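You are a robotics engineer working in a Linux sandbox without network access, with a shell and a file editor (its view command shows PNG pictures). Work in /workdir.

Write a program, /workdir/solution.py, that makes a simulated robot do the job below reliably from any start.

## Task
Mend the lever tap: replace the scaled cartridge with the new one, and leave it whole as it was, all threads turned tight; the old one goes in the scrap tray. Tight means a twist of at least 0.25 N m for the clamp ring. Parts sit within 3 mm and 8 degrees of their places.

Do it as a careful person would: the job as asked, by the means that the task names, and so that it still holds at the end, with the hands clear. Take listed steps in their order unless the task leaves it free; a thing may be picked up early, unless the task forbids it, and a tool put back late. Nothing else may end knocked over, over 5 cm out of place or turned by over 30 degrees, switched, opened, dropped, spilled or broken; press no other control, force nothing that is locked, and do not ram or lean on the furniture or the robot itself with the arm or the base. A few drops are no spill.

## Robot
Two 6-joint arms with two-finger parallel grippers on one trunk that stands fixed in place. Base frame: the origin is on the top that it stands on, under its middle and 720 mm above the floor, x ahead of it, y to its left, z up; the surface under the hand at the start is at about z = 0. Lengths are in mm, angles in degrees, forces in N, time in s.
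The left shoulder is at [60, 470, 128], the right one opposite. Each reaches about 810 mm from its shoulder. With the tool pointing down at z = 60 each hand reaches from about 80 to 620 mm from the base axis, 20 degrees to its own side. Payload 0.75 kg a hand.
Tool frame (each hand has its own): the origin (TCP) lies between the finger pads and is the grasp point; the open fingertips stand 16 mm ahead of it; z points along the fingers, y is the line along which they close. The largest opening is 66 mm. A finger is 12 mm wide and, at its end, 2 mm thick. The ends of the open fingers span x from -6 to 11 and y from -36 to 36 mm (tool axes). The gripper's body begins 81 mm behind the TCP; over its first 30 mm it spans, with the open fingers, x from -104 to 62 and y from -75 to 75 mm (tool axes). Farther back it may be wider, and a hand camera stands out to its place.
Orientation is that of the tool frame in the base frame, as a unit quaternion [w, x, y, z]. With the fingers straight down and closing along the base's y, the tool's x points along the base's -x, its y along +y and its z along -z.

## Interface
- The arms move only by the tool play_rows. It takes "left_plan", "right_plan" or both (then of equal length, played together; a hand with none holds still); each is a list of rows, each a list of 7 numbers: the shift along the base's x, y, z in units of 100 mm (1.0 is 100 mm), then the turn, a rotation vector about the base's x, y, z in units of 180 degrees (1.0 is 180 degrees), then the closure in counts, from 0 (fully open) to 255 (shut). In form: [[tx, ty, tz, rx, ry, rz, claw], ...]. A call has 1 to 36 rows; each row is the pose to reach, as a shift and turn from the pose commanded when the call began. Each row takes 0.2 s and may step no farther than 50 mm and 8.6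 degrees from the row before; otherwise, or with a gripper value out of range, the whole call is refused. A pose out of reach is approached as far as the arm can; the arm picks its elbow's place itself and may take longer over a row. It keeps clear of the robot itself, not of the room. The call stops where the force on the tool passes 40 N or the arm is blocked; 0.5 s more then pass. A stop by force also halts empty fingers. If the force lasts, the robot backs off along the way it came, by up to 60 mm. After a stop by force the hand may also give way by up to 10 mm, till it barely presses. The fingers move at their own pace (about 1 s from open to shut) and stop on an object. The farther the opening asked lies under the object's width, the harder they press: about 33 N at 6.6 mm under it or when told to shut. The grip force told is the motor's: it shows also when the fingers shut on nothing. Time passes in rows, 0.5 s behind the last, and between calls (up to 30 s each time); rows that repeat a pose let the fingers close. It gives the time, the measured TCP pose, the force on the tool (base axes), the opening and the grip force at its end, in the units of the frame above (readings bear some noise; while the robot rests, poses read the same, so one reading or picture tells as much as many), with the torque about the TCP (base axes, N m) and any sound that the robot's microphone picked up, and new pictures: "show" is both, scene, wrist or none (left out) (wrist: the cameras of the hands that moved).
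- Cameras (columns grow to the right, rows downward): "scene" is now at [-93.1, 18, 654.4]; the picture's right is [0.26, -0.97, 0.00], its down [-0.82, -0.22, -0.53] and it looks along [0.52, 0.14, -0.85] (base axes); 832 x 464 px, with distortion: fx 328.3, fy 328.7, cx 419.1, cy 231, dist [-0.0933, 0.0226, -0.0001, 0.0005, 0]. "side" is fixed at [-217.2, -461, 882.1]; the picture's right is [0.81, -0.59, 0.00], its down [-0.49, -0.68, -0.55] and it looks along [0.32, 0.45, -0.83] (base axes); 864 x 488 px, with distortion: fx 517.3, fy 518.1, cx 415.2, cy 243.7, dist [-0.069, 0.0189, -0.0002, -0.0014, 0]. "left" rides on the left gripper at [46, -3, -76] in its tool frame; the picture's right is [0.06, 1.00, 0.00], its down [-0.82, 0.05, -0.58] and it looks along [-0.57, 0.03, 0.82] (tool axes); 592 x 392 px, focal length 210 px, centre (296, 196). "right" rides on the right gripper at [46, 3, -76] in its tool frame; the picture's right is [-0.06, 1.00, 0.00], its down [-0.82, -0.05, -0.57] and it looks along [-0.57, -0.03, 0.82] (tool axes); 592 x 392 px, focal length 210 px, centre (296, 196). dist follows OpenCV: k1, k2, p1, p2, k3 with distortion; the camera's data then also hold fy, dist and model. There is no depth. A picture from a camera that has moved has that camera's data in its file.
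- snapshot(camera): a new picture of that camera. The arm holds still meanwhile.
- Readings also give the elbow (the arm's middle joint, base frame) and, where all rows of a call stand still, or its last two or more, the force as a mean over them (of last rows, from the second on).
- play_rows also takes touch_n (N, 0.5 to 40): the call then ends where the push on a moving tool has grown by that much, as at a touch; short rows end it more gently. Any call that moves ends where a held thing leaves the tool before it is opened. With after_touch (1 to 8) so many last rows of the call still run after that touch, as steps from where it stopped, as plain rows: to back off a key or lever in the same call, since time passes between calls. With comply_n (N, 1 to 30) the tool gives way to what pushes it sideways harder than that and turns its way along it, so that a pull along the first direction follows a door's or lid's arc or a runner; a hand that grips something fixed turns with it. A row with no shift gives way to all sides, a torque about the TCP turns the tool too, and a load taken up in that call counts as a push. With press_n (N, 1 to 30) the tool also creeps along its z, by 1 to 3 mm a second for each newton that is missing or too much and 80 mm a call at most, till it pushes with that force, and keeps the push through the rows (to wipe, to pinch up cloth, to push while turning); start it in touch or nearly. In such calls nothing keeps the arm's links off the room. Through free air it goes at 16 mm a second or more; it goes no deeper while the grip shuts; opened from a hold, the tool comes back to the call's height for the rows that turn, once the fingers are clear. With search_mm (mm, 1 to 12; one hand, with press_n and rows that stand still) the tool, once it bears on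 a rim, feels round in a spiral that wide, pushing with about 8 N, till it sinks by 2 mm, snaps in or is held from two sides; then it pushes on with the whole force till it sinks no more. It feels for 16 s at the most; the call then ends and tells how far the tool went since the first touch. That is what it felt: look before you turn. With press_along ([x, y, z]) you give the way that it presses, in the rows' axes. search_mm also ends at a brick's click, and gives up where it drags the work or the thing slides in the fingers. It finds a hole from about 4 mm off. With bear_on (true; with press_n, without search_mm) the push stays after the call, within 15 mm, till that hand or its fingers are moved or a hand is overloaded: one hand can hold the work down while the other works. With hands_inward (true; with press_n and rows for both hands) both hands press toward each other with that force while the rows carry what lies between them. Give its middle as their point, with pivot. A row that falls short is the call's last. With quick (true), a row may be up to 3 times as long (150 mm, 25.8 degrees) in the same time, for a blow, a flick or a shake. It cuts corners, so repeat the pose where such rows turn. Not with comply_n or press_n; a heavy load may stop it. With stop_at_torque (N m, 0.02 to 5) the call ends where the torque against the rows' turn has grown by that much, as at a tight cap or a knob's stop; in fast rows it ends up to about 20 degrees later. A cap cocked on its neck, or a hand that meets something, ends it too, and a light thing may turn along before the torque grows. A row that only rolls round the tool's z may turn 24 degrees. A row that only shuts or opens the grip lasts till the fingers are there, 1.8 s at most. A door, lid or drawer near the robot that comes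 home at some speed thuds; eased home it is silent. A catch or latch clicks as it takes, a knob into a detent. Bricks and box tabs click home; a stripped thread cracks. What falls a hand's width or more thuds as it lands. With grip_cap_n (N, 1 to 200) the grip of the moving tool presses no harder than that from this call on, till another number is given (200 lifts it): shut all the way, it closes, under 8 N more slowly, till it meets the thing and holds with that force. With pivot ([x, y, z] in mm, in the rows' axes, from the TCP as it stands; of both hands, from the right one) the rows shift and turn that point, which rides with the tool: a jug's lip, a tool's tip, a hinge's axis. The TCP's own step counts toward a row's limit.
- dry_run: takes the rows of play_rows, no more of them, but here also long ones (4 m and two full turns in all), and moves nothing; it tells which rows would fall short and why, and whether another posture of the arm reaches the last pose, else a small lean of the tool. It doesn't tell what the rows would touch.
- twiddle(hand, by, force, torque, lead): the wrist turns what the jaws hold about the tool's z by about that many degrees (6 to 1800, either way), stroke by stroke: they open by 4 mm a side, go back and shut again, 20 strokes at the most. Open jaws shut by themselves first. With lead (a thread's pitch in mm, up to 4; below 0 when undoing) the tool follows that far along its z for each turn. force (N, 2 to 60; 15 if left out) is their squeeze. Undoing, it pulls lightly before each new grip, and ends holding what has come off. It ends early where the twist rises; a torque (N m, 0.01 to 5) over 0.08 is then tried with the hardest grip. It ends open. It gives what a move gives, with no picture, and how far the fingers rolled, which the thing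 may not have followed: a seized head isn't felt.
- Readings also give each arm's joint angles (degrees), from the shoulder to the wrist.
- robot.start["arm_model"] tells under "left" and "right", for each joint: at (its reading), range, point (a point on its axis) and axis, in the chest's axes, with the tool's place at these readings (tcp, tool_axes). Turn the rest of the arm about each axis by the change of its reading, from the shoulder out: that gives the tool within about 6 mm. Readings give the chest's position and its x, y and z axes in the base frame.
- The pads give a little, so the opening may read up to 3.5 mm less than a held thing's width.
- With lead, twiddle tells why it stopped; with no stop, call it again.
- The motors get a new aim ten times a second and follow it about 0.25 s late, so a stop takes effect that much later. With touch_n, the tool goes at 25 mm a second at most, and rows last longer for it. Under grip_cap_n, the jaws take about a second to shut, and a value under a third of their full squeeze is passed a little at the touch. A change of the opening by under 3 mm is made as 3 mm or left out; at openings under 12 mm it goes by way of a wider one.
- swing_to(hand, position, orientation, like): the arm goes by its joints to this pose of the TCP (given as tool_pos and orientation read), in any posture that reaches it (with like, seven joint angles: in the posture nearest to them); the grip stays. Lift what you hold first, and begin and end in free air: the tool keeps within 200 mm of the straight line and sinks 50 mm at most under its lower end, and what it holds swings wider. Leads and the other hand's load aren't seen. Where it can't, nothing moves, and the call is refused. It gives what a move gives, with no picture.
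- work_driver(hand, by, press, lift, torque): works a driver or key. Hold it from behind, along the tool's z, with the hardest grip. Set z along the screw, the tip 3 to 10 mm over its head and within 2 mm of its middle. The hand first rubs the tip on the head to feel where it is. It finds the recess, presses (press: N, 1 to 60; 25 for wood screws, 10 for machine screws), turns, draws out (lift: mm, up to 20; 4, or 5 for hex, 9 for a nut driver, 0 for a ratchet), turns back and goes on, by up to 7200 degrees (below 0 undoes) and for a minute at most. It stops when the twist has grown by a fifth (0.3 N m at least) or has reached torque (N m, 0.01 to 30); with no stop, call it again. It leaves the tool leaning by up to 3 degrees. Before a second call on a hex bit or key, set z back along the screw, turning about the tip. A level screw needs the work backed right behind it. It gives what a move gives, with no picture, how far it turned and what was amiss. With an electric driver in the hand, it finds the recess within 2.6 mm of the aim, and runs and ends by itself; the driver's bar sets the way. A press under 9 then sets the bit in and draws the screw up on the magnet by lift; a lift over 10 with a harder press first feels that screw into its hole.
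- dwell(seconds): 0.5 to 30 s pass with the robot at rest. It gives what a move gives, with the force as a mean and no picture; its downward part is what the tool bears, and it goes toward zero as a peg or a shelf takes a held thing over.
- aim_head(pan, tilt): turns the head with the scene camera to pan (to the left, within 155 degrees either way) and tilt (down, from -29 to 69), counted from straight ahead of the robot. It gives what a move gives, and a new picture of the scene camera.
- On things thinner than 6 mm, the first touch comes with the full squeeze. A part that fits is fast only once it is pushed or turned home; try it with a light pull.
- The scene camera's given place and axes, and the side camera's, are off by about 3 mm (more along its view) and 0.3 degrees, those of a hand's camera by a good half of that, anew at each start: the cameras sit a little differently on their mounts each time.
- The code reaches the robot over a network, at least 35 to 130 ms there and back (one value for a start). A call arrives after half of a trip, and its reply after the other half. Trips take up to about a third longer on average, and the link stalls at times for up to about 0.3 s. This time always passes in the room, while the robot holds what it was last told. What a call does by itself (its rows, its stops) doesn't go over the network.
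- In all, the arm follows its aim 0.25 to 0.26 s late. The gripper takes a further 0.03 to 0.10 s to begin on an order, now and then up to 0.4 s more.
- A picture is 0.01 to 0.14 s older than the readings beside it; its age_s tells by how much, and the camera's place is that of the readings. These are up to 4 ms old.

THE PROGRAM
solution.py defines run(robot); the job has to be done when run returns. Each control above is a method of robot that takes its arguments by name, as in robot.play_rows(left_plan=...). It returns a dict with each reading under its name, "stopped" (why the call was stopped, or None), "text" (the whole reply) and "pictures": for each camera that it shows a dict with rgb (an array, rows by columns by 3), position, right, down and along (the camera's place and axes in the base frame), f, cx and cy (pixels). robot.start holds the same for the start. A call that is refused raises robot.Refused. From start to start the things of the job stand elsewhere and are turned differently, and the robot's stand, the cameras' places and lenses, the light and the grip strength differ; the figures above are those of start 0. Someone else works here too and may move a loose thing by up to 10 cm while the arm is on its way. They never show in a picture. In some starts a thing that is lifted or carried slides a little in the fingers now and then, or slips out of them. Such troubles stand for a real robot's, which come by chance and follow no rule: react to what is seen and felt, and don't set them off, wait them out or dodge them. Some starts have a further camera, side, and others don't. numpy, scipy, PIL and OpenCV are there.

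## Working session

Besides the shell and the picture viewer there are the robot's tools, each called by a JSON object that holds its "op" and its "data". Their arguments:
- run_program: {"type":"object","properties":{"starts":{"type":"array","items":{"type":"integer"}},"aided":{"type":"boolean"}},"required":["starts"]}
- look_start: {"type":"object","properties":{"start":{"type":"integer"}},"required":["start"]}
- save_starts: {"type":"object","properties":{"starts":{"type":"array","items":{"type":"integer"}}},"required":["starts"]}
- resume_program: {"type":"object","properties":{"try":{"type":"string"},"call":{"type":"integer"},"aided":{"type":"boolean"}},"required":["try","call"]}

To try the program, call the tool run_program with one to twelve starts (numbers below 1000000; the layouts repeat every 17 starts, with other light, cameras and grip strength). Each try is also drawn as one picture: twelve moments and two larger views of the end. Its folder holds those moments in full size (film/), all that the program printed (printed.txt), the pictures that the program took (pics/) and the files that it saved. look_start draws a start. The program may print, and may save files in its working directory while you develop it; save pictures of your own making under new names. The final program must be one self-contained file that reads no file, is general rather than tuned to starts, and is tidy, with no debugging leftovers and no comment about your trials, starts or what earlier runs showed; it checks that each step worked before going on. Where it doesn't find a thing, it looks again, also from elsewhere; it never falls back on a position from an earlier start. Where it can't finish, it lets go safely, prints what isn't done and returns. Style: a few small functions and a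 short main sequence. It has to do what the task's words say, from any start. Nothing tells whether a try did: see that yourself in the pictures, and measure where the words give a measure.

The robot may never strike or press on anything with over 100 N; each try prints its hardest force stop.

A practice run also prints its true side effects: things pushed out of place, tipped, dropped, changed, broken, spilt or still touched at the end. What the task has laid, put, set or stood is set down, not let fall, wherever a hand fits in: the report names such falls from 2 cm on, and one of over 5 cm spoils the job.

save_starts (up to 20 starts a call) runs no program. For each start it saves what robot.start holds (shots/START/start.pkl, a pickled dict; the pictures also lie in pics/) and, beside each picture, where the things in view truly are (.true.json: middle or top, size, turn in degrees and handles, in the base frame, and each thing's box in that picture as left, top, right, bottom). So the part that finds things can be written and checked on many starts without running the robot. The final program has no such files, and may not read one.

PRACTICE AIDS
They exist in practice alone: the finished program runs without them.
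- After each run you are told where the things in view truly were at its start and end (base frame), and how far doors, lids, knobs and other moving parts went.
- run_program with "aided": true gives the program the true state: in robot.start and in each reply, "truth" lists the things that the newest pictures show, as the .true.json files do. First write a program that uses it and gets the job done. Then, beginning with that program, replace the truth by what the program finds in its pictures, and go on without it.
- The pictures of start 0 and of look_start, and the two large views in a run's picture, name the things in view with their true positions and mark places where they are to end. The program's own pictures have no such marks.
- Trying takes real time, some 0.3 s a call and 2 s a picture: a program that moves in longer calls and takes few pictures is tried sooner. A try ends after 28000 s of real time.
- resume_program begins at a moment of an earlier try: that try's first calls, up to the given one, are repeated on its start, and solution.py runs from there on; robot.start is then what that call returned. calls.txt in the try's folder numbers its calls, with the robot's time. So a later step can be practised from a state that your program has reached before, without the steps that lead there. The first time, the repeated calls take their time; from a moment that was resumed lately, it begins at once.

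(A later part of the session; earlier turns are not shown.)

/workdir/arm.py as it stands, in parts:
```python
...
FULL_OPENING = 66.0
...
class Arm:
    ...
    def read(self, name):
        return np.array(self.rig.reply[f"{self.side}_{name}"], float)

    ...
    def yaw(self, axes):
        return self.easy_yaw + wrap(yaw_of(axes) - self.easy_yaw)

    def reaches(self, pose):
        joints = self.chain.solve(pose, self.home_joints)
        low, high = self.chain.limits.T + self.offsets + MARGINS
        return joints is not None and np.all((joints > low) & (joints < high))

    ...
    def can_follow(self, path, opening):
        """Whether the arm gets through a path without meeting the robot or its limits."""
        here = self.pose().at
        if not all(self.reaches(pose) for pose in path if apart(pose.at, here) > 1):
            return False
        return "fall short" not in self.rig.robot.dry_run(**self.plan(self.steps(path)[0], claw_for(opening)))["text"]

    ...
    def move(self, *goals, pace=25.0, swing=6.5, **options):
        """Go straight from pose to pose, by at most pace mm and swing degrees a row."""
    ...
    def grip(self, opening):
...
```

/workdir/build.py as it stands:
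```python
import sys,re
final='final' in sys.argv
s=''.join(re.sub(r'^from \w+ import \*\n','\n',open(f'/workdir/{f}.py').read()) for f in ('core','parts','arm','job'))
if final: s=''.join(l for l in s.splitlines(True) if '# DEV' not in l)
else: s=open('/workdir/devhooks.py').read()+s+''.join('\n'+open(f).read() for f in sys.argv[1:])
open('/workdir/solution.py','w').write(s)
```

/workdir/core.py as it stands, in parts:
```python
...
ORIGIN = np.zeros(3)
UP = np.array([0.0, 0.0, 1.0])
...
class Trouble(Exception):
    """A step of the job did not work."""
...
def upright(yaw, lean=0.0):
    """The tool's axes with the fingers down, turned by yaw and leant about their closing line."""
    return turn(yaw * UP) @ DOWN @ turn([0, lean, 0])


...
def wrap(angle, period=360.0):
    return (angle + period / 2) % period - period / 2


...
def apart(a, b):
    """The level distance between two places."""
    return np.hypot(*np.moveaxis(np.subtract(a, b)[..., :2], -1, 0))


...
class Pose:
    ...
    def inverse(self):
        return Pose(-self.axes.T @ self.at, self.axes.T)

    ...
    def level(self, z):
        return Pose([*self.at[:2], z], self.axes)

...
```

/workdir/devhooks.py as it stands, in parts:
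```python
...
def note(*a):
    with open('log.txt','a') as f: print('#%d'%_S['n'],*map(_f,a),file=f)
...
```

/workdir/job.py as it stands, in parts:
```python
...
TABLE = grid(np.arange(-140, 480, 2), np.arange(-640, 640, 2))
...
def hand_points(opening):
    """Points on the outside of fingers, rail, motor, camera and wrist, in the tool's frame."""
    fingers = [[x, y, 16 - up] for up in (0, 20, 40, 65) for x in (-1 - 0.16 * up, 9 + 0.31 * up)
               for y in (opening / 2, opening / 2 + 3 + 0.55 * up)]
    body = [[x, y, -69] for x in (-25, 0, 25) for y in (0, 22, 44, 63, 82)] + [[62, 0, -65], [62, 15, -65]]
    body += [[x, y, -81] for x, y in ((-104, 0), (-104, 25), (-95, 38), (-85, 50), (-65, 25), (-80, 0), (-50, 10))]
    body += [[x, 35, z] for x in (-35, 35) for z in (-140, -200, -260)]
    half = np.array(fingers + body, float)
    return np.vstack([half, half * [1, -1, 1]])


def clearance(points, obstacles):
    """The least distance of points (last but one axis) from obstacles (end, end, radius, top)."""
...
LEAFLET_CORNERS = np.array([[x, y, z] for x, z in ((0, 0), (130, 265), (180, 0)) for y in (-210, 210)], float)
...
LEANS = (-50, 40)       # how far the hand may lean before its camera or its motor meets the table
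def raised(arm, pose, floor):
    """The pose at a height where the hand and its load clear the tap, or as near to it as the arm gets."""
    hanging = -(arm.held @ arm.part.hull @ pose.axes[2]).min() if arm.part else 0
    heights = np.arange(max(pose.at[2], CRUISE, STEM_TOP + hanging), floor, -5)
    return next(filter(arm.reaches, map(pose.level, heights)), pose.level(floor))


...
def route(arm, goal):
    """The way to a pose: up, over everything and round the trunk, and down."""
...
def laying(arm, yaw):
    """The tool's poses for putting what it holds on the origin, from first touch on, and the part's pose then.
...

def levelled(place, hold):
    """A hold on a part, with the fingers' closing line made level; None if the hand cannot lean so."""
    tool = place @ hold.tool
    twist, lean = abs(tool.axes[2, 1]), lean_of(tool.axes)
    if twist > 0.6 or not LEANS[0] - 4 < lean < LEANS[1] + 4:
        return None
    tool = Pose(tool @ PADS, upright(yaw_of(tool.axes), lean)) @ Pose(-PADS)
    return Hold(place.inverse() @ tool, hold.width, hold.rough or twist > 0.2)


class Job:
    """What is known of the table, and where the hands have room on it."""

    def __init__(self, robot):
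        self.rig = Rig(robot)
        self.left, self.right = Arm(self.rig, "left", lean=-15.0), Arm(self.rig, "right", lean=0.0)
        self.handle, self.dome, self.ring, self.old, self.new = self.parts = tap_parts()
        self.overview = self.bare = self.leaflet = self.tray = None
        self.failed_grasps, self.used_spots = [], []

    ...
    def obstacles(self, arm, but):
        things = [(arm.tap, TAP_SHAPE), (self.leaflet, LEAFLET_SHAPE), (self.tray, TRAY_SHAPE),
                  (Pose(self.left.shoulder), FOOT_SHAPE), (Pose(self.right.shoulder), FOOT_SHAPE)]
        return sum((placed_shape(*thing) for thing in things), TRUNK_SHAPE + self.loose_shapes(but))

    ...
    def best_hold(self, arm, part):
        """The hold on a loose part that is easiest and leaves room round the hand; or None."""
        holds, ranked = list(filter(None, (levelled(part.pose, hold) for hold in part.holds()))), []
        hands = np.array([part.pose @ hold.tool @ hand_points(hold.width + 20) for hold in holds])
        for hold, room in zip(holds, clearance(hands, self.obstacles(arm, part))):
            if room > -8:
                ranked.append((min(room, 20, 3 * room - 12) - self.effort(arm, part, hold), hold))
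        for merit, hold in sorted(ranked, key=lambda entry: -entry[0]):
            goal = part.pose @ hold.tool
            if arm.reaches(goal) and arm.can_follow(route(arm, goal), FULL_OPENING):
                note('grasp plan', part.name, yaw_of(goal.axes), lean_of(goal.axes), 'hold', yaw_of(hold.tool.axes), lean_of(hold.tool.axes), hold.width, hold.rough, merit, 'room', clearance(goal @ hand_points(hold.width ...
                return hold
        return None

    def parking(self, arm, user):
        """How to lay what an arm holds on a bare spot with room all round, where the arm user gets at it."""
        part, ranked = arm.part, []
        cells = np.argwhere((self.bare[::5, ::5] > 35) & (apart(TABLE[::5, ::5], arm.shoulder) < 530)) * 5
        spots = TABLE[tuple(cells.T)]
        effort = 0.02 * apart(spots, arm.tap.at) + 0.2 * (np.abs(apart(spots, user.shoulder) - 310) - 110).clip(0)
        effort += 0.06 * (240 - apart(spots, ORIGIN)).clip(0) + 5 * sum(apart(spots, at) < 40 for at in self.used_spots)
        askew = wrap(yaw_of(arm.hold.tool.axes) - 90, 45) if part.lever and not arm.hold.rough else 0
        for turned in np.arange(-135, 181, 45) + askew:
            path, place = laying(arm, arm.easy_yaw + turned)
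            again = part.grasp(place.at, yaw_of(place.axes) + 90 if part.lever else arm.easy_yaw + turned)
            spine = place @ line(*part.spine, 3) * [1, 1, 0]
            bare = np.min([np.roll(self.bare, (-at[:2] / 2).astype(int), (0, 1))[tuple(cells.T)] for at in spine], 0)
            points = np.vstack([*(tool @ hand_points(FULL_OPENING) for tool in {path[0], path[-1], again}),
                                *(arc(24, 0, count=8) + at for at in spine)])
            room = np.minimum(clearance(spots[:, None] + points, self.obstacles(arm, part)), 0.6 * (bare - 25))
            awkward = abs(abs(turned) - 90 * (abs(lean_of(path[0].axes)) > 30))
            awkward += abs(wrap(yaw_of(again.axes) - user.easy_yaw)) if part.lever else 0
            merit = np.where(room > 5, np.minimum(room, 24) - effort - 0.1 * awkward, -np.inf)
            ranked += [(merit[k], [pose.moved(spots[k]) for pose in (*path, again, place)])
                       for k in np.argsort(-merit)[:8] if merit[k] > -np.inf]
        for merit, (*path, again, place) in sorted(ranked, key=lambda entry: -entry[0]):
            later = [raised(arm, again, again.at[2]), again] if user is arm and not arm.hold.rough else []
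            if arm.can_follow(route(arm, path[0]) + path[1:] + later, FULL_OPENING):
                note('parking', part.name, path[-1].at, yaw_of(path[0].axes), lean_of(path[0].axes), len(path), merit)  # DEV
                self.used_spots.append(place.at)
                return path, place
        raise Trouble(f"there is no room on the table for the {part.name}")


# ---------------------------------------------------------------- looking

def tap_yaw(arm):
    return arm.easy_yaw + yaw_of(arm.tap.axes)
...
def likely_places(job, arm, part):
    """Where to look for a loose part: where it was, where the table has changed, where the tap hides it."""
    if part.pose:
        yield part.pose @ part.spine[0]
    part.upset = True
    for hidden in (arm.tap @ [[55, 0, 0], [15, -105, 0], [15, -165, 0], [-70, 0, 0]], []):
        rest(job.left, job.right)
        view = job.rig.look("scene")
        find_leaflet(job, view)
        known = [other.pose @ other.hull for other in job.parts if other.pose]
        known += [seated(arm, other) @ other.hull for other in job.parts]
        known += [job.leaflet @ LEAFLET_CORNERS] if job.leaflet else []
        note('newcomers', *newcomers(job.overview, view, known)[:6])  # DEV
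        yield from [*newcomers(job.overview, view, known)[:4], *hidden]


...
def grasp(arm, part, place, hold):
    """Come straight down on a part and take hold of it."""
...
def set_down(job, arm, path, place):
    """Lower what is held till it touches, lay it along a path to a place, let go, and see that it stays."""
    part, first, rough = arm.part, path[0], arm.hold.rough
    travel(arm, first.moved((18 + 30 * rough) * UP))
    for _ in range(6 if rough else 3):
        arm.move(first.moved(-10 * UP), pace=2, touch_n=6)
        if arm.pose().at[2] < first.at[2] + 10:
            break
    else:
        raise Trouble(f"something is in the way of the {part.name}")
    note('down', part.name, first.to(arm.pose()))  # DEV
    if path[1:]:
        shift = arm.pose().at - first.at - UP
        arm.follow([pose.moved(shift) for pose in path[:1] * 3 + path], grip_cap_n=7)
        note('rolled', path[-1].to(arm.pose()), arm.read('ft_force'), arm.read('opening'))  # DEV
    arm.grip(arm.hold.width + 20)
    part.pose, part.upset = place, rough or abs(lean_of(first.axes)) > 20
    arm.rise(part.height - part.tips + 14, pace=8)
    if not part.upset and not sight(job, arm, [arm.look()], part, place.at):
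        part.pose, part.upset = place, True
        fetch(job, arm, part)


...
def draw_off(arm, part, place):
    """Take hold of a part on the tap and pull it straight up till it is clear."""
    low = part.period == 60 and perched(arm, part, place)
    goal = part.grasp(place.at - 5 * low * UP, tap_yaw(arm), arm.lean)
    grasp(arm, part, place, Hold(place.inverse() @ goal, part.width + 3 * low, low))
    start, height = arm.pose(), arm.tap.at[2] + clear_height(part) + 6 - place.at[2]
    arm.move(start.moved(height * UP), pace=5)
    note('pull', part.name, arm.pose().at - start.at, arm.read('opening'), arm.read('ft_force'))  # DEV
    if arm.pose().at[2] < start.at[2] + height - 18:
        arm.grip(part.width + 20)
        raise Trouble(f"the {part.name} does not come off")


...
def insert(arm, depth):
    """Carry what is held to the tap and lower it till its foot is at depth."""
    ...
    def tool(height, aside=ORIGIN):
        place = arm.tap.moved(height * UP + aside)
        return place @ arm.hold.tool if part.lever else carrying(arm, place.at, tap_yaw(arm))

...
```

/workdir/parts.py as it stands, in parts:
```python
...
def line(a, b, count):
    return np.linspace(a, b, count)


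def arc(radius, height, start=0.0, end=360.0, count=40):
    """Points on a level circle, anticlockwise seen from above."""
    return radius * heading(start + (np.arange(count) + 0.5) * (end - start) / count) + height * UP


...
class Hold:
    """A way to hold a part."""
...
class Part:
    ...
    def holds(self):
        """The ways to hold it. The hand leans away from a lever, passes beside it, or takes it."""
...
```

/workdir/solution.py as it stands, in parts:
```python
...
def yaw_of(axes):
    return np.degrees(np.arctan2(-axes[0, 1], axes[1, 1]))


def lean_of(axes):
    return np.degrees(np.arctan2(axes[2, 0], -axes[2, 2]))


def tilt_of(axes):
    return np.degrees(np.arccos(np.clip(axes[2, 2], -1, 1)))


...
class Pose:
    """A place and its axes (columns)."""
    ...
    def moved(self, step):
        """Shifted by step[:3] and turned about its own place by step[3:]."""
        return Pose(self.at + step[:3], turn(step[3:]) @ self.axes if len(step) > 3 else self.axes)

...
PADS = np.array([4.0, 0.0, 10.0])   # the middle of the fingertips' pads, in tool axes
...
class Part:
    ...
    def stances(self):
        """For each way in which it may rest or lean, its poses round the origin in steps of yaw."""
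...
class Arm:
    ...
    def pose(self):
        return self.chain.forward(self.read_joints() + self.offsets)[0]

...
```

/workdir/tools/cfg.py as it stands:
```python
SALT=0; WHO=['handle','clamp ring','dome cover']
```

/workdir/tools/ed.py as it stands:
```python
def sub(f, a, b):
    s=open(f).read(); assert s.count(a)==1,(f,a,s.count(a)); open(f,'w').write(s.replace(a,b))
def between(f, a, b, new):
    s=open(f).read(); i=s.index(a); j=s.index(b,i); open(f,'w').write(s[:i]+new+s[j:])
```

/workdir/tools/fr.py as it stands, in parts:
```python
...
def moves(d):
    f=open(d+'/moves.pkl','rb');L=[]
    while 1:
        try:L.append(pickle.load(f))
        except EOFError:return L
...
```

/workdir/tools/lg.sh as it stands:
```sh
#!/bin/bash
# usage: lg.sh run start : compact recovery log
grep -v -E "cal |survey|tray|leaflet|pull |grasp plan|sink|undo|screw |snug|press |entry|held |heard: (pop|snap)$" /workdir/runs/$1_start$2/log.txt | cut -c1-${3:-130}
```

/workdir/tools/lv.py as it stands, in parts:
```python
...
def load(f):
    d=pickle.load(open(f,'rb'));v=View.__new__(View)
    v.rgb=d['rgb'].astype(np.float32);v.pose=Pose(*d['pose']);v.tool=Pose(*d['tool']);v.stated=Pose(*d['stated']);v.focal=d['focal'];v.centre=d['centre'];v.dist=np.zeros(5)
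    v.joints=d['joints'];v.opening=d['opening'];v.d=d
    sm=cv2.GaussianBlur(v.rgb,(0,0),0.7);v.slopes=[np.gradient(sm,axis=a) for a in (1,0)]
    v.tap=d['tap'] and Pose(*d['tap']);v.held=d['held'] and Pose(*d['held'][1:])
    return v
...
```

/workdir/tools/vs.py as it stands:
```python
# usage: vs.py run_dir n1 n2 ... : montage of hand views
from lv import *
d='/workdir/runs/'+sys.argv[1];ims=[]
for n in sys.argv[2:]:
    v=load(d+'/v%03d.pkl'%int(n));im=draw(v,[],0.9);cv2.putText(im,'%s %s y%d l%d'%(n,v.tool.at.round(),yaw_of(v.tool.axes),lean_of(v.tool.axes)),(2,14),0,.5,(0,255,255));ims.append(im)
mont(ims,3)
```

{"op": "run_program", "data": {"starts": [4,6,8,12], "aided": true}}

```text
start 4: the program crashed; ended at 183 s after 74 calls; force stops 0; side effects: tap dome is still touched; picture: runs/033_start4/film.png
truly, at the start (base frame, mm): new cartridge middle [102.0, -348.0, 37.0], turned 30.0 degrees; dome cover middle [173.0, -20.0, 113.0], turned -90.0 degrees; tap handle middle [173.0, -57.0, 139.0], turned -90.0 degrees; tap scrap top [188.0, 240.0, 4.0], turned -90.0 degrees; lever tap leaflet middle [419.0, -133.0, 133.0], turned -86.0 degrees; scrap tray middle [188.0, 240.0, 14.0], turned -90.0 degrees
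truly, at the end (base frame, mm): new cartridge middle [102.0, -348.0, 37.0], turned 30.0 degrees; clamp ring middle [173.0, -20.0, 106.0], turned -90.0 degrees; dome cover middle [100.0, -160.0, 16.0], turned -71.0 degrees; tap handle middle [22.0, -76.0, 16.0], turned 161.0 degrees; scaled cartridge middle [173.0, -20.0, 104.0], turned -90.0 degrees; tap scrap top [188.0, 240.0, 4.0], turned -90.0 degrees; lever tap leaflet middle [419.0, -133.0, 133.0], turned -86.0 degrees; scrap tray middle [188.0, 240.0, 14.0], turned -90.0 degrees
Traceback (most recent call last):
  File "solution.py", line 1600, in run
    trouble = attempt(job, step)
  File "solution.py", line 1572, in attempt
    step()
    ~~~~^^
  File "solution.py", line 1588, in <lambda>
    ("pull the dome cover off", lambda: pull_off(job, job.dome)),
                                        ~~~~~~~~^^^^^^^^^^^^^^^
  File "solution.py", line 1491, in pull_off
    stand_up(job, arm, part)
    ~~~~~~~~^^^^^^^^^^^^^^^^
  File "solution.py", line 1255, in stand_up
    park(job, arm)
    ~~~~^^^^^^^^^^
  File "solution.py", line 1293, in park
    set_down(job, arm, *job.parking(arm, arm))
                        ~~~~~~~~~~~^^^^^^^^^^
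  File "solution.py", line 970, in parking
    path, place = laying(arm, arm.easy_yaw + turned)
                  ~~~~~~^^^^^^^^^^^^^^^^^^^^^^^^^^^^
  File "solution.py", line 896, in laying
    path = [at] + path * (path[0][2] > 15)
                  ~~~~~^~~~~~~~~~~~~~~~~~~
TypeError: can't multiply sequence by non-int of type 'numpy.bool'

start 6: the program crashed; ended at 179 s after 70 calls; force stops 1, the hardest at 43 N; side effects: tap handle is still touched; picture: runs/033_start6/film.png
truly, at the start (base frame, mm): new cartridge middle [34.0, -182.0, 37.0], turned -104.0 degrees; dome cover middle [173.0, -20.0, 113.0], turned -90.0 degrees; tap handle middle [173.0, -57.0, 139.0], turned -90.0 degrees; tap scrap top [188.0, 240.0, 4.0], turned -90.0 degrees; lever tap leaflet middle [417.0, -98.0, 133.0], turned -96.0 degrees; scrap tray middle [188.0, 240.0, 14.0], turned -90.0 degrees
truly, at the end (base frame, mm): new cartridge middle [34.0, -182.0, 37.0], turned -104.0 degrees; dome cover middle [173.0, -20.0, 113.0], turned -90.0 degrees; tap handle middle [222.0, -159.0, 19.0], turned 86.0 degrees; scaled cartridge middle [173.0, -20.0, 104.0], turned -90.0 degrees; tap scrap top [188.0, 240.0, 4.0], turned -90.0 degrees; lever tap leaflet middle [417.0, -98.0, 133.0], turned -96.0 degrees; scrap tray middle [188.0, 240.0, 14.0], turned -90.0 degrees
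Traceback (most recent call last):
  File "solution.py", line 1600, in run
    trouble = attempt(job, step)
  File "solution.py", line 1572, in attempt
    step()
    ~~~~^^
  File "solution.py", line 1587, in <lambda>
    ("pull the handle off", lambda: pull_off(job, job.handle)),
                                    ~~~~~~~~^^^^^^^^^^^^^^^^^
  File "solution.py", line 1491, in pull_off
    stand_up(job, arm, part)
    ~~~~~~~~^^^^^^^^^^^^^^^^
  File "solution.py", line 1255, in stand_up
    park(job, arm)
    ~~~~^^^^^^^^^^
  File "solution.py", line 1293, in park
    set_down(job, arm, *job.parking(arm, arm))
                        ~~~~~~~~~~~^^^^^^^^^^
  File "solution.py", line 970, in parking
    path, place = laying(arm, arm.easy_yaw + turned)
                  ~~~~~~^^^^^^^^^^^^^^^^^^^^^^^^^^^^
  File "solution.py", line 896, in laying
    path = [at] + path * (path[0][2] > 15)
                  ~~~~~^~~~~~~~~~~~~~~~~~~
TypeError: can't multiply sequence by non-int of type 'numpy.bool'

start 8: the program crashed; ended at 233 s after 88 calls; force stops 0; side effects: tap handle is still touched; picture: runs/033_start8/film.png
truly, at the start (base frame, mm): new cartridge middle [71.0, -221.0, 37.0], turned -34.0 degrees; dome cover middle [123.0, 30.0, 113.0], turned -90.0 degrees; tap handle middle [123.0, -7.0, 139.0], turned -90.0 degrees; tap scrap top [138.0, 290.0, 4.0], turned -90.0 degrees; lever tap leaflet middle [405.0, 55.0, 133.0], turned -92.0 degrees; scrap tray middle [138.0, 290.0, 14.0], turned -90.0 degrees
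truly, at the end (base frame, mm): new cartridge middle [71.0, -221.0, 37.0], turned -34.0 degrees; dome cover middle [123.0, 30.0, 113.0], turned -90.0 degrees; tap handle middle [194.0, -291.0, 20.0], turned -91.0 degrees; scaled cartridge middle [123.0, 30.0, 104.0], turned -90.0 degrees; tap scrap top [138.0, 290.0, 4.0], turned -90.0 degrees; scrap tray middle [138.0, 290.0, 14.0], turned -90.0 degrees; lever tap leaflet middle [405.0, 55.0, 133.0], turned -92.0 degrees
Traceback (most recent call last):
  File "solution.py", line 1600, in run
    trouble = attempt(job, step)
  File "solution.py", line 1572, in attempt
    step()
    ~~~~^^
  File "solution.py", line 1587, in <lambda>
    ("pull the handle off", lambda: pull_off(job, job.handle)),
                                    ~~~~~~~~^^^^^^^^^^^^^^^^^
  File "solution.py", line 1491, in pull_off
    stand_up(job, arm, part)
    ~~~~~~~~^^^^^^^^^^^^^^^^
  File "solution.py", line 1255, in stand_up
    park(job, arm)
    ~~~~^^^^^^^^^^
  File "solution.py", line 1293, in park
    set_down(job, arm, *job.parking(arm, arm))
                        ~~~~~~~~~~~^^^^^^^^^^
  File "solution.py", line 970, in parking
    path, place = laying(arm, arm.easy_yaw + turned)
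                  ~~~~~~^^^^^^^^^^^^^^^^^^^^^^^^^^^^
  File "solution.py", line 896, in laying
    path = [at] + path * (path[0][2] > 15)
                  ~~~~~^~~~~~~~~~~~~~~~~~~
TypeError: can't multiply sequence by non-int of type 'numpy.bool'

start 12: the program crashed; ended at 346 s after 112 calls; force stops 0; side effects: tap handle is still touched; picture: runs/033_start12/film.png
truly, at the start (base frame, mm): new cartridge middle [62.0, -56.0, 37.0], turned 88.0 degrees; dome cover middle [173.0, 30.0, 113.0], turned -90.0 degrees; tap handle middle [173.0, -7.0, 139.0], turned -90.0 degrees; tap scrap top [188.0, 290.0, 4.0], turned -90.0 degrees; lever tap leaflet middle [443.0, -62.0, 133.0], turned -107.0 degrees; scrap tray middle [188.0, 290.0, 14.0], turned -90.0 degrees
truly, at the end (base frame, mm): new cartridge middle [62.0, -56.0, 37.0], turned 88.0 degrees; dome cover middle [173.0, 30.0, 113.0], turned -90.0 degrees; tap handle middle [6.0, -249.0, 19.0], turned -91.0 degrees; scaled cartridge middle [173.0, 30.0, 104.0], turned -90.0 degrees; tap scrap top [188.0, 290.0, 4.0], turned -90.0 degrees; scrap tray middle [188.0, 290.0, 14.0], turned -90.0 degrees
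Traceback (most recent call last):
  File "solution.py", line 1600, in run
    trouble = attempt(job, step)
  File "solution.py", line 1572, in attempt
    step()
    ~~~~^^
  File "solution.py", line 1587, in <lambda>
    ("pull the handle off", lambda: pull_off(job, job.handle)),
                                    ~~~~~~~~^^^^^^^^^^^^^^^^^
  File "solution.py", line 1491, in pull_off
    stand_up(job, arm, part)
    ~~~~~~~~^^^^^^^^^^^^^^^^
  File "solution.py", line 1255, in stand_up
    park(job, arm)
    ~~~~^^^^^^^^^^
  File "solution.py", line 1293, in park
    set_down(job, arm, *job.parking(arm, arm))
                        ~~~~~~~~~~~^^^^^^^^^^
  File "solution.py", line 970, in parking
    path, place = laying(arm, arm.easy_yaw + turned)
                  ~~~~~~^^^^^^^^^^^^^^^^^^^^^^^^^^^^
  File "solution.py", line 896, in laying
    path = [at] + path * (path[0][2] > 15)
                  ~~~~~^~~~~~~~~~~~~~~~~~~
TypeError: can't multiply sequence by non-int of type 'numpy.bool'
```

```bash
cd /workdir && python3 - <<'E'
import sys; sys.path.insert(0,'tools')
from ed import *
sub('job.py','path = [at] + path * (path[0][2] > 15)','path = [at, *path] if path[0][2] > 15 else [at]')
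E
cat > tools/smoke.py <<'E'
from lv import *
import solution as S,time
S.note=lambda *a:None
s0=pickle.load(open('/workdir/shots/0/start.pkl','rb'))
class R:
    start=s0
    def dry_run(self,**k):
        assert all(len(v)<=36 for v in k.values()),'rows'
        return {'text':''}
job=Job(R());arm=job.right;job.left.tap=arm.tap=Pose([123,-20,0]);job.bare=np.full(TABLE.shape[:2],99.);job.leaflet=Pose([300,50,0])
for part in job.parts[:4]:
    part.upset=True
    for poses in part.stances():
        part.pose=poses[0].moved(np.array([220,-260,0]));t=time.time()
        h=job.best_hold(arm,part)
        if not h: print(part.name,tilt_of(part.pose.axes),'NO HOLD');continue
        arm.part,arm.hold=part,h;path,place=job.parking(arm,arm);arm.part=None
        print(part.name,'%.0f'%tilt_of(part.pose.axes),'hold %.0f %.0f'%(yaw_of(h.tool.axes),lean_of(h.tool.axes)),h.rough,'| lay',len(path),'%.0f'%lean_of(path[0].axes),'z %.0f %.0f'%((path[0]@PADS)[2],(path[-1]@PADS)[2]),'%.1fs'%(time.time()-t))
    part.pose=None
E
python3 build.py tools/cfg.py tools/exp_slip.py; cd tools; python3 smoke.py; for s in 4 6 8 12; do echo "--- $s"; ./lg.sh 033 $s | grep -v -E "==|inspect"; done
```

```text
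handle 150 hold 180 -110 False | lay 7 -50 z 23 16 17.9s
handle 120 hold -176 -120 False | lay 7 -50 z 21 16 20.6s
handle 90 hold -172 -110 False | lay 7 -50 z 23 16 17.1s
handle 61 hold 108 2 True | lay 1 1 z 16 16 11.4s
handle 30 hold 90 0 True | lay 1 1 z 32 32 14.9s
handle 0 hold 100 0 False | lay 1 0 z 8 8 14.2s
handle 30 hold 90 -0 True | lay 1 1 z 32 32 12.7s
handle 61 hold 72 2 True | lay 1 1 z 21 21 16.8s
handle 90 hold -8 -110 False | lay 7 -50 z 23 16 22.4s
handle 120 hold -4 -110 False | lay 7 -50 z 23 16 18.6s
handle 150 hold 0 -110 False | lay 7 -50 z 23 16 23.7s
handle 177 hold 60 140 False | lay 13 40 z 87 16 26.1s
dome cover 0 hold 100 0 False | lay 1 0 z 8 8 18.3s
dome cover 45 hold 180 0 False | lay 1 0 z 8 8 18.1s
dome cover 90 hold 180 50 False | lay 1 40 z 14 14 14.7s
dome cover 135 hold 180 90 False | lay 6 40 z 25 17 22.7s
dome cover 180 hold -90 130 False | lay 11 40 z 24 17 25.9s
clamp ring 0 hold -0 0 False | lay 1 0 z 16 16 17.3s
clamp ring 45 hold 180 0 False | lay 1 0 z 16 16 16.3s
clamp ring 90 hold 180 50 False | lay 1 40 z 13 13 17.2s
clamp ring 135 hold 180 90 False | lay 6 40 z 21 15 24.9s
clamp ring 180 hold -90 130 False | lay 10 40 z 19 16 24.9s
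old cartridge 0 hold 90 0 False | lay 1 0 z 45 45 17.7s
old cartridge 45 hold 180 0 False | lay 1 0 z 45 45 17.4s
old cartridge 90 hold -180 50 False | lay 2 40 z 46 44 24.2s
old cartridge 135 hold 175 90 False | lay 9 40 z 42 44 24.8s
old cartridge 180 hold -90 130 False | lay 16 40 z 17 44 24.6s
--- 4
#24 grasp handle 41.30 [0.2 0.0 1.0 -0.0 0.0 -0.1]
#27 parking handle [240.1 -326.0 18.0] 89.05 0.00 1 17.53
#28 DROP handle row 3 of 21 [184.2 -67.3 195.0]
#29 TROUBLE the handle slipped out of the fingers
#33 newcomers [62.0 -86.0 0.0] [14.0 -70.0 0.0] [54.0 -640.0 0.0] [128.0 -616.0 0.0] [264.0 16.0 0.0]
#40 sight handle 0.67 [56.8 -85.0 -1.3] -109.76 2.93
#40    truth [22.0, -76.0, 16.0] tilt 0 seen
#44 close handle 0.70 [0.0 0.7 2.0 0.0 0.0 1.1]
#49 grasp dome cover 48.00 [-0.1 -0.4 -1.5 -0.2 0.2 -0.2]
#52 parking dome cover [50.0 -236.0 18.5] 90.00 -0.00 1 18.93
#53 DROP dome cover row 9 of 21 [90.8 -162.9 195.0]
#54 TROUBLE the dome cover slipped out of the fingers
#58 newcomers [96.0 -164.0 0.0] [248.0 20.0 0.0] [36.0 -44.0 0.0] [72.0 496.0 0.0]
#64 sight dome cover 0.63 [99.2 -156.8 19.2] -0.63 180.00
#64    truth [100.0, -159.0, 10.0] tilt 180 seen
#68 close dome cover 0.72 [0.1 -2.2 -0.9 -0.0 -0.0 -1.0]
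#72 grasp dome cover 47.20 [0.1 0.2 2.9 0.3 -0.0 0.1]
--- 6
#19 grasp handle 41.30 [0.6 -0.3 -0.5 -0.0 -0.4 0.6]
#22 parking handle [250.1 -366.0 18.0] 89.26 -0.00 1 15.87
#23 DROP handle row 10 of 21 [232.0 -278.4 195.0]
#24 TROUBLE the handle slipped out of the fingers
#28 newcomers [242.0 -184.0 0.0] [136.0 -618.0 0.0] [284.0 12.0 0.0] [92.0 -560.0 0.0] [74.0 -640.0 0.0]
#35 sight handle 0.72 [227.5 -196.8 25.6] 178.33 177.26
#35    truth [224.0, -161.0, 13.0] tilt 177 seen
#45 close handle 0.78 [1.5 -1.6 3.2 0.0 0.0 0.3]
#48   >> [230.0 -199.5 35.3] stopped in row 2 (right hand): the force on the tool passed its limit at 43 N (the readings are from 
#48 TROUBLE the right hand did not get to [ 228. -197.   34.]
#58 sight handle 0.75 [227.0 -196.8 27.0] 178.28 177.26
#58    truth [224.0, -161.0, 13.0] tilt 177 seen
#62 close handle 0.66 [4.0 -1.3 0.8 0.0 -0.0 0.4]
#68 grasp handle 41.50 [-1.2 -0.2 -1.5 -0.1 0.2 0.1]
--- 8
#19 grasp handle 41.30 [0.7 0.4 -0.5 0.1 -0.2 0.2]
#21 TROUBLE the handle does not come off
#31 grasp handle 41.30 [0.8 -0.8 -0.6 0.0 -0.1 -0.1]
#34 parking handle [220.0 -216.0 18.0] 89.35 0.00 1 18.41
#35 DROP handle row 4 of 21 [148.4 -28.4 195.0]
#36 TROUBLE the handle slipped out of the fingers
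#40 newcomers [234.0 120.0 0.0] [226.0 30.0 0.0] [54.0 -634.0 0.0]
#48 sight handle 0.61 [235.1 117.5 26.0] 140.01 177.26
#48    truth [257.0, 149.0, 13.0] tilt 177 seen
#52 close handle 0.71 [1.8 -0.6 0.2 0.0 0.0 0.1]
#60 grasp handle 41.30 [-0.5 -0.9 -1.4 -0.2 -0.3 0.4]
#63 parking handle [180.1 -259.9 32.9] -45.00 -21.26 1 4.07
#66 down handle [2.3 2.0 -0.1 0.1 -0.2 0.0]
#77 sight handle 0.84 [184.3 -257.5 28.7] -1.52 177.26
#77    truth [186.0, -296.0, 13.0] tilt 177 seen
#82 close handle 0.59 [-0.7 -0.5 -1.6 -0.0 -0.0 0.1]
#86 grasp handle 40.50 [0.3 -0.1 -1.2 -0.1 0.2 0.4]
--- 12
#20 grasp handle 41.20 [0.8 -0.0 -0.9 -0.0 0.1 0.1]
#23 parking handle [70.1 -206.0 18.0] 89.16 0.00 1 17.51
#24 DROP handle row 11 of 21 [87.6 -165.7 195.0]
#25 TROUBLE the handle slipped out of the fingers
#29 newcomers [-52.0 -44.0 0.0] [128.0 -612.0 0.0] [54.0 -640.0 0.0] [290.0 10.0 0.0] [286.0 54.0 0.0]
#35 sight handle 0.74 [-59.3 -43.1 24.4] -47.19 177.26
#35    truth [-85.0, -67.0, 8.0] tilt 176 seen
#38 close handle 0.56 [3.5 2.2 -2.4 3.4 -6.5 0.2]
#42 grasp handle 15.30 [1.2 -0.7 -1.2 0.1 -0.4 0.1]
#45 parking handle [150.0 -270.3 18.3] 90.00 -17.07 1 17.76
#48 down handle [-0.8 1.9 5.6 0.4 -0.4 0.0]
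#57 sight handle 0.77 [146.6 -205.1 24.5] 0.28 177.26
#57    truth [145.0, -247.0, 13.0] tilt 177 seen
#60 close handle 0.69 [1.9 -1.0 2.9 0.0 -0.0 0.2]
#64 grasp handle 15.30 [0.1 1.2 -0.7 0.1 -0.1 0.0]
#67 parking handle [180.0 -292.3 19.0] 90.00 -17.20 1 18.35
#70 down handle [-0.5 -2.1 1.4 0.1 0.3 -0.1]
#79 sight handle 0.72 [176.0 -253.1 27.2] 0.02 177.26
#79    truth [174.0, -294.0, 13.0] tilt 177 seen
#83 close handle 0.69 [0.2 -0.5 0.5 0.0 -0.0 0.1]
#87 grasp handle 15.30 [1.0 1.1 0.9 0.3 -0.2 -0.3]
#90 parking handle [10.0 -266.0 17.3] 90.00 2.74 1 16.35
#92 down handle [-0.7 1.5 0.2 0.2 -0.1 -0.3]
#102 sight handle 0.79 [8.1 -209.9 24.7] 0.32 177.26
#102    truth [7.0, -250.0, 13.0] tilt 177 seen
#106 close handle 0.51 [0.7 2.2 0.4 -0.0 0.0 -1.2]
#110 grasp handle 39.40 [0.1 0.5 -0.0 -0.1 0.0 -0.0]
```

```bash
cd /workdir && grep -E "grasp plan|leaflet" runs/033_start6/log.txt | cut -c1-150; grep -E "^(4[3-9]|6[0-8]) " runs/033_start6/trace.txt | cut -c1-120; grep -E "pull |inspect" runs/033_start8/log.txt | cut -c1-150;  grep -E "^(19|2[0-2]|3[1-3]) " runs/033_start8/trace.txt | cut -c1-190; cd tools;  python3 vs.py 033_start6 35 45 62
```

```text
#3 leaflet 0.87 [326.1 -89.3 0.4] -5.58
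#28 leaflet 0.87 [326.1 -89.6 0.4] -5.42
#36 grasp plan handle 128.29 -12.10 hold 50.06 170.00 40.50 True -63.49 room 5.49
#59 grasp plan handle 128.25 -42.10 hold 50.06 140.00 40.50 False -62.42 room 1.88
43 r [229.6 -196.8 54.4] [-7.5 9.3] 128.02 F [11.7 -12.7 8.7] Tz 0.59 o 65.1 0.0 
44 r [229.7 -197.0 54.7] [-6.9 9.2] 127.97 F [21.1 -4.5 3.8] Tz 0.66 o 64.9 0.1 
46 r [227.7 -198.2 54.3] [-7.2 8.7] 128.28 F [18.2 -6.8 4.2] Tz 0.54 o 60.4 0.0 
47 r [229.6 -199.0 37.9] [-7.7 9.1] 129.42 F [18.3 -16.9 22.4] Tz 1.13 o 60.9 0.1 
48 r [230.0 -199.5 35.3] [-7.4 9.7] 128.83 F [1.5 1.4 -0.4] Tz -0.02 o 60.9 0.0 stopped in row 2 (right hand): the force
60 r [233.3 -199.6 55.2] [-23.4 29.8] 128.58 F [2.0 1.2 3.5] Tz 0.03 o 66.0 0.0 
61 r [229.1 -199.4 56.1] [-23.8 30.3] 128.57 F [5.6 4.4 -2.5] Tz -0.04 o 66.0 0.1 
63 r [228.9 -199.1 56.3] [-23.8 30.4] 128.41 F [5.7 4.0 -2.2] Tz -0.06 o 60.9 0.0 
64 r [230.7 -201.4 53.8] [-24.1 30.0] 128.32 F [-7.7 -4.1 0.0] Tz -0.06 o 60.9 0.0 
65 r [231.8 -201.3 54.1] [-24.1 29.9] 128.25 F [-0.7 0.0 -4.0] Tz 0.08 o 60.9 0.0 
66 r [236.1 -199.4 35.0] [-23.4 30.3] 128.26 F [1.6 2.2 3.6] Tz 0.04 o 60.9 0.0 
67 r [233.3 -201.0 30.5] [-23.6 30.1] 128.28 F [0.3 -0.3 2.3] Tz 0.04 o 60.9 0.0 
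68 r [232.0 -201.0 30.8] [-24.0 30.1] 128.37 F [-0.9 0.6 1.7] Tz -0.14 o 41.5 31.9 
#11 == pull the handle off
#14 inspect handle 0.64 [0.5 0.8 -1.8] 0.06 0.00
#20 pull handle [0.3 -1.6 7.4] 41.3 [-1.8 -23.0 -29.0]
#26 inspect handle 0.65 [0.3 0.4 -1.9] -0.10 0.00
#32 pull handle [-0.3 0.1 35.0] 41.3 [-1.9 -13.3 -6.1]
19 r [124.5 34.8 138.7] [0.2 0.1] 89.41 F [-1.1 -5.1 -0.7] Tz -0.06 o 41.3 33.6 
20 r [124.8 33.2 146.1] [-0.3 -3.0] 89.34 F [-1.8 -23.0 -29.0] Tz 0.07 o 41.3 32.1 
21 r [126.6 36.4 162.0] [0.0 -1.7] 89.31 F [0.6 0.1 -4.8] Tz 0.05 o 60.3 0.1 
31 r [124.9 34.0 138.5] [0.1 0.0] 89.10 F [1.3 8.5 -0.9] Tz 0.00 o 41.3 32.9 
32 r [124.6 34.2 173.5] [0.1 -0.3] 89.06 F [-1.9 -13.3 -6.1] Tz -0.05 o 41.3 33.0 heard: pop
```

View /workdir/tmp/a.png

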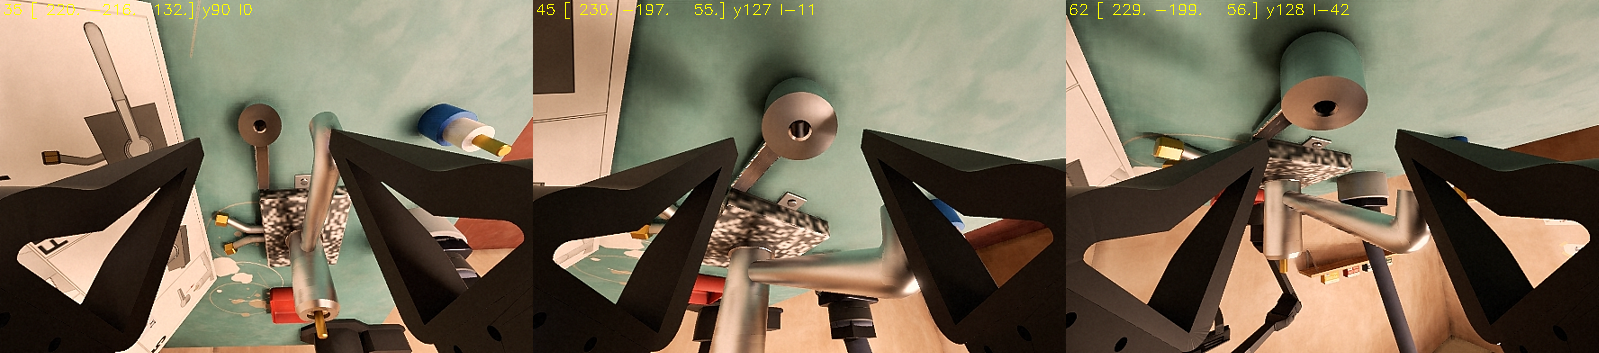

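```bash
cd /workdir && grep -l "does not come off" runs/*/log.txt; grep -h " pull handle" runs/02[79]_*/log.txt runs/03*/log.txt | awk '{print $6,$7,$8,$9,$10}' | sort -n | head -12; echo; grep -h " pull dome" runs/02[79]_*/log.txt runs/03*/log.txt | awk '{print $7,$8,$9,$10,$11}' | sort -n | head -5; grep -h "force stops\|passed its limit" runs/0{27,29,30}_*/log.txt | cut -c1-100; python3 - <<'E'
import pickle,numpy as np
np.set_printoptions(precision=1,suppress=True,linewidth=200)
f=open('/workdir/runs/033_start8/moves.pkl','rb')
while True:
    try: m=pickle.load(f)
    except EOFError: break
    if m['n'] in(19,20,21,31,32): print(m['n'],len(m['steps']),m['steps'][-1],m['q'],m['w'],m['extra'])
E
```

```text
runs/030_start53/log.txt
runs/033_start8/log.txt
7.1] 41.2 [-2.7 -19.1 -29.2]
7.4] 41.3 [-1.8 -23.0 -29.0]
22.6] 41.2 [-0.2 -6.1 -6.2]
22.6] 41.2 [0.2 -0.8 -5.1]
22.9] 41.4 [-0.5 -3.1 -6.3]
23.1] 41.3 [-1.5 -5.1 -5.3]
24.5] 41.2 [-0.7 -2.2 -5.5]
26.7] 41.2 [-0.5 -5.9 -6.5]
27.6] 41.4 [-1.3 -4.6 -4.5]
28.1] 41.4 [0.0 -0.1 -6.9]
28.7] 41.2 [-1.7 -6.6 -7.1]
29.0] 41.2 [0.3 1.0 -6.1]

48.6] 47.7 [0.3 1.8 -5.0]
48.8] 47.8 [0.5 0.2 -5.3]
49.0] 48.0 [1.1 -0.4 -5.0]
49.1] 47.8 [-1.1 -9.0 -5.0]
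49.6] 47.7 [-2.4 -13.4 -4.2]
#139   >> [160.1 -142.2 77.9] stopped in row 21 (right hand): the force on the tool passed its limit
19 1 [0. 0. 0. 0. 0. 0.] [ 83.2  31.1  62.    0.7  85.1 -11.1] [-1.1 -5.1 -0.7  0.2 -0.3 -0.1] 
20 9 [-0.1 -0.4 29.8 -0.8  0.1  0.1] [ 83.   33.5  56.6   0.8  91.3 -11.1] [ -1.8 -23.  -29.    0.5   0.    0.1] 
21 1 [0. 0. 0. 0. 0. 0.] [ 83.   33.3  53.9   0.7  92.8 -11.2] [ 0.6  0.1 -4.8  0.1 -0.   0.1] 
31 1 [0. 0. 0. 0. 0. 0.] [ 83.   31.   62.3   0.8  85.  -10.9] [ 1.3  8.5 -0.9 -0.1  0.3  0. ] 
32 9 [ 0.2  1.5 29.7 -0.6  0.1  0.1] [ 83.1  31.4  54.9   0.8  92.3 -10.8] [ -1.9 -13.3  -6.1   0.1  -0.1  -0.1] heard: pop
```

```bash
cd /workdir && python3 - <<'E'
import sys; sys.path.insert(0,'tools')
from ed import *
between('job.py','''    fingers = [[x, y, 16 - up]''','''    body = [[x, y, -69]''','''    fingers = [[x, opening / 2 + y, 16 - up] for up in (0, 20, 42, 65) for x in (-1 - 0.16 * up, 9 + 0.31 * up)
               for y in np.linspace(0, 3 + 0.55 * up, 2 + up // 20)]
''')
sub('job.py','''class Job:
''','''def next_hold(part, place, hold):
    """The tool's pose in a part's frame for taking it up again, after it was laid down from a hold."""
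    if not hold.rough:
        return part.grasp(ORIGIN, 90 if part.lever else yaw_of(hold.tool.axes))
    tools = [other.tool for other in levelled_holds(part, place) if not other.rough] or [hold.tool]
    return min(tools, key=lambda tool: abs(lean_of(tool.axes)) + 0.2 * abs(abs(yaw_of(tool.axes)) - 90))


def awkwardness(arm, pose):
    """By how many degrees the hand is turned from where the arm has it best; that is sideways if it leans."""
    return abs(abs(arm.yaw(pose.axes) - arm.easy_yaw) - 90 * (abs(lean_of(pose.axes)) > 30))


class Job:
''')
between('job.py','def levelled(place, hold):','def next_hold','''def levelled_holds(part, place):
    """The holds for which the hand can lean far enough, each with the fingers' closing line made level."""
    for hold in part.holds():
        tool = place @ hold.tool
        twist, lean = abs(tool.axes[2, 1]), lean_of(tool.axes)
        if twist < 0.6 and LEANS[0] - 4 < lean < LEANS[1] + 4:
            tool = Pose(tool @ PADS, upright(yaw_of(tool.axes), lean)) @ Pose(-PADS)
            yield Hold(place.inverse() @ tool, hold.width, hold.rough or twist > 0.2)


''')
sub('job.py','holds, ranked = list(filter(None, (levelled(part.pose, hold) for hold in part.holds()))), []','holds, ranked = list(levelled_holds(part, part.pose)), []')
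between('job.py','''    def parking(self, arm, user):''','''

# ---------------------------------------------------------------- looking''','''    def free_spots(self, arm, user, tools, place):
        """The best shifts over bare table for the held part at a place and the hand at some poses, by merit."""
        cells = np.argwhere((self.bare[::7, ::7] > 35) & (apart(TABLE[::7, ::7], arm.shoulder) < 530)) * 7
        spots, spine = TABLE[tuple(cells.T)], place @ line(*arm.part.spine, 3) * [1, 1, 0]
        bare = np.min([np.roll(self.bare, (-at[:2] / 2).astype(int), (0, 1))[tuple(cells.T)] for at in spine], 0)
        points = [tool @ hand_points(FULL_OPENING) for tool in tools] + [arc(24, 0, count=8) + at for at in spine]
        room = clearance(spots[:, None] + np.unique(np.vstack(points).round(), axis=0), self.obstacles(arm, arm.part))
        room = np.minimum(room, 0.6 * (bare - 25))
        effort = 0.02 * apart(spots, arm.tap.at) + 0.2 * (np.abs(apart(spots, user.shoulder) - 310) - 110).clip(0)
        effort += 0.06 * (240 - apart(spots, ORIGIN)).clip(0) + 5 * sum(apart(spots, at) < 40 for at in self.used_spots)
        merit = room.clip(max=24) - effort - 100 * (room < 5)
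        return [(merit[k], spots[k]) for k in np.argsort(-merit)[:8] if room[k] >= 5]

    def parking(self, arm, user):
        """How to lay what an arm holds on the table so that the arm user can take it up: (path, place)."""
        part, rough, ranked = arm.part, arm.hold.rough, []
        later = next_hold(part, laying(arm, 0)[1], arm.hold)
        askew = wrap(yaw_of(arm.hold.tool.axes) - 90, 45) if part.lever and not rough else 0
        for turned in np.arange(-135, 181, 45) + askew:
            path, place = laying(arm, arm.easy_yaw + turned)
            effort = 0.06 * (awkwardness(arm, path[0]) + awkwardness(user, place @ later))
            ranked += [(merit - effort, [tool.moved(spot) for tool in path], place.moved(spot))
                       for merit, spot in self.free_spots(arm, user, [path[0], path[-1], place @ later], place)]
        for merit, path, place in sorted(ranked, key=lambda entry: -entry[0]):
            again = place @ later
            way = route(arm, path[0]) + path[1:] + [raised(arm, again, 0), again] * (user is arm and not rough)
            if user.reaches(again) and arm.can_follow(way, FULL_OPENING):
                note('parking', part.name, path[-1].at, yaw_of(path[0].axes), lean_of(path[0].axes), len(path), merit, 'again', yaw_of(again.axes), lean_of(again.axes))  # DEV
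                self.used_spots.append(place.at)
                return path, place
        raise Trouble(f"there is no room on the table for the {part.name}")
''')
sub('job.py','''        known += [job.leaflet @ LEAFLET_CORNERS] if job.leaflet else []
''','''        known += [np.vstack([arc(80, z) + side.shoulder for z in (-128, 100)]) for side in (job.left, job.right)]
        known += [job.leaflet @ LEAFLET_CORNERS] if job.leaflet else []
''')
between('job.py','''    arm.move(start.moved(height * UP), pace=5)
    note('pull\'''','def clear_height','''    arm.move(start.moved(height * UP), pace=5)
    for _ in range(5):
        note('pull', part.name, arm.pose().at - start.at, arm.read('opening'), arm.read('ft_force'))  # DEV
        if arm.pose().at[2] > start.at[2] + height - 18:
            return
        if not arm.move(arm.pose().moved(np.r_[0.1 * arm.read("ft_force")[:2], 4]), pace=2):
            break
    arm.grip(part.width + 20)
    raise Trouble(f"the {part.name} does not come off")


''')
E
python3 build.py tools/cfg.py tools/exp_slip.py; cd tools; python3 smoke.py 2>&1 | head -30
```

```text
handle 150 hold 180 -110 False | lay 7 -50 z 23 16 15.9s
handle 120 hold -176 -120 False | lay 7 -50 z 21 16 15.6s
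handle 90 hold -172 -110 False | lay 7 -50 z 23 16 14.4s
handle 61 hold 108 2 True | lay 1 1 z 16 16 3.9s
handle 30 hold 90 0 True | lay 1 1 z 32 32 3.9s
handle 0 hold 100 0 False | lay 1 0 z 8 8 10.0s
handle 30 hold 90 -0 True | lay 1 1 z 32 32 6.3s
handle 61 hold 72 2 True | lay 1 1 z 21 21 5.5s
handle 90 hold -8 -110 False | lay 7 -50 z 23 16 14.9s
handle 120 hold -4 -110 False | lay 7 -50 z 23 16 11.8s
handle 150 hold 0 -110 False | lay 7 -50 z 23 16 11.4s
handle 177 hold 60 140 False | lay 13 40 z 87 16 13.3s
dome cover 0 hold 100 0 False | lay 1 0 z 8 8 4.9s
dome cover 45 hold 180 0 False | lay 1 0 z 8 8 5.4s
dome cover 90 hold 180 50 False | lay 1 40 z 14 14 10.0s
dome cover 135 hold 180 90 False | lay 6 40 z 25 17 15.3s
dome cover 180 hold -90 130 False | lay 11 40 z 24 17 14.1s
clamp ring 0 hold -0 0 False | lay 1 0 z 16 16 5.1s
clamp ring 45 hold 180 0 False | lay 1 0 z 16 16 4.7s
clamp ring 90 hold 180 50 False | lay 1 40 z 13 13 7.7s
clamp ring 135 hold 180 90 False | lay 6 40 z 21 15 10.4s
clamp ring 180 hold -90 130 False | lay 10 40 z 19 16 15.2s
old cartridge 0 hold 90 0 False | lay 1 0 z 45 45 5.2s
old cartridge 45 hold 180 0 False | lay 1 0 z 45 45 5.2s
old cartridge 90 hold -180 50 False | lay 2 40 z 46 44 14.8s
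old cartridge 135 hold 175 90 False | lay 9 40 z 42 44 15.0s
old cartridge 180 hold -90 130 False | lay 16 40 z 17 44 12.8s
```

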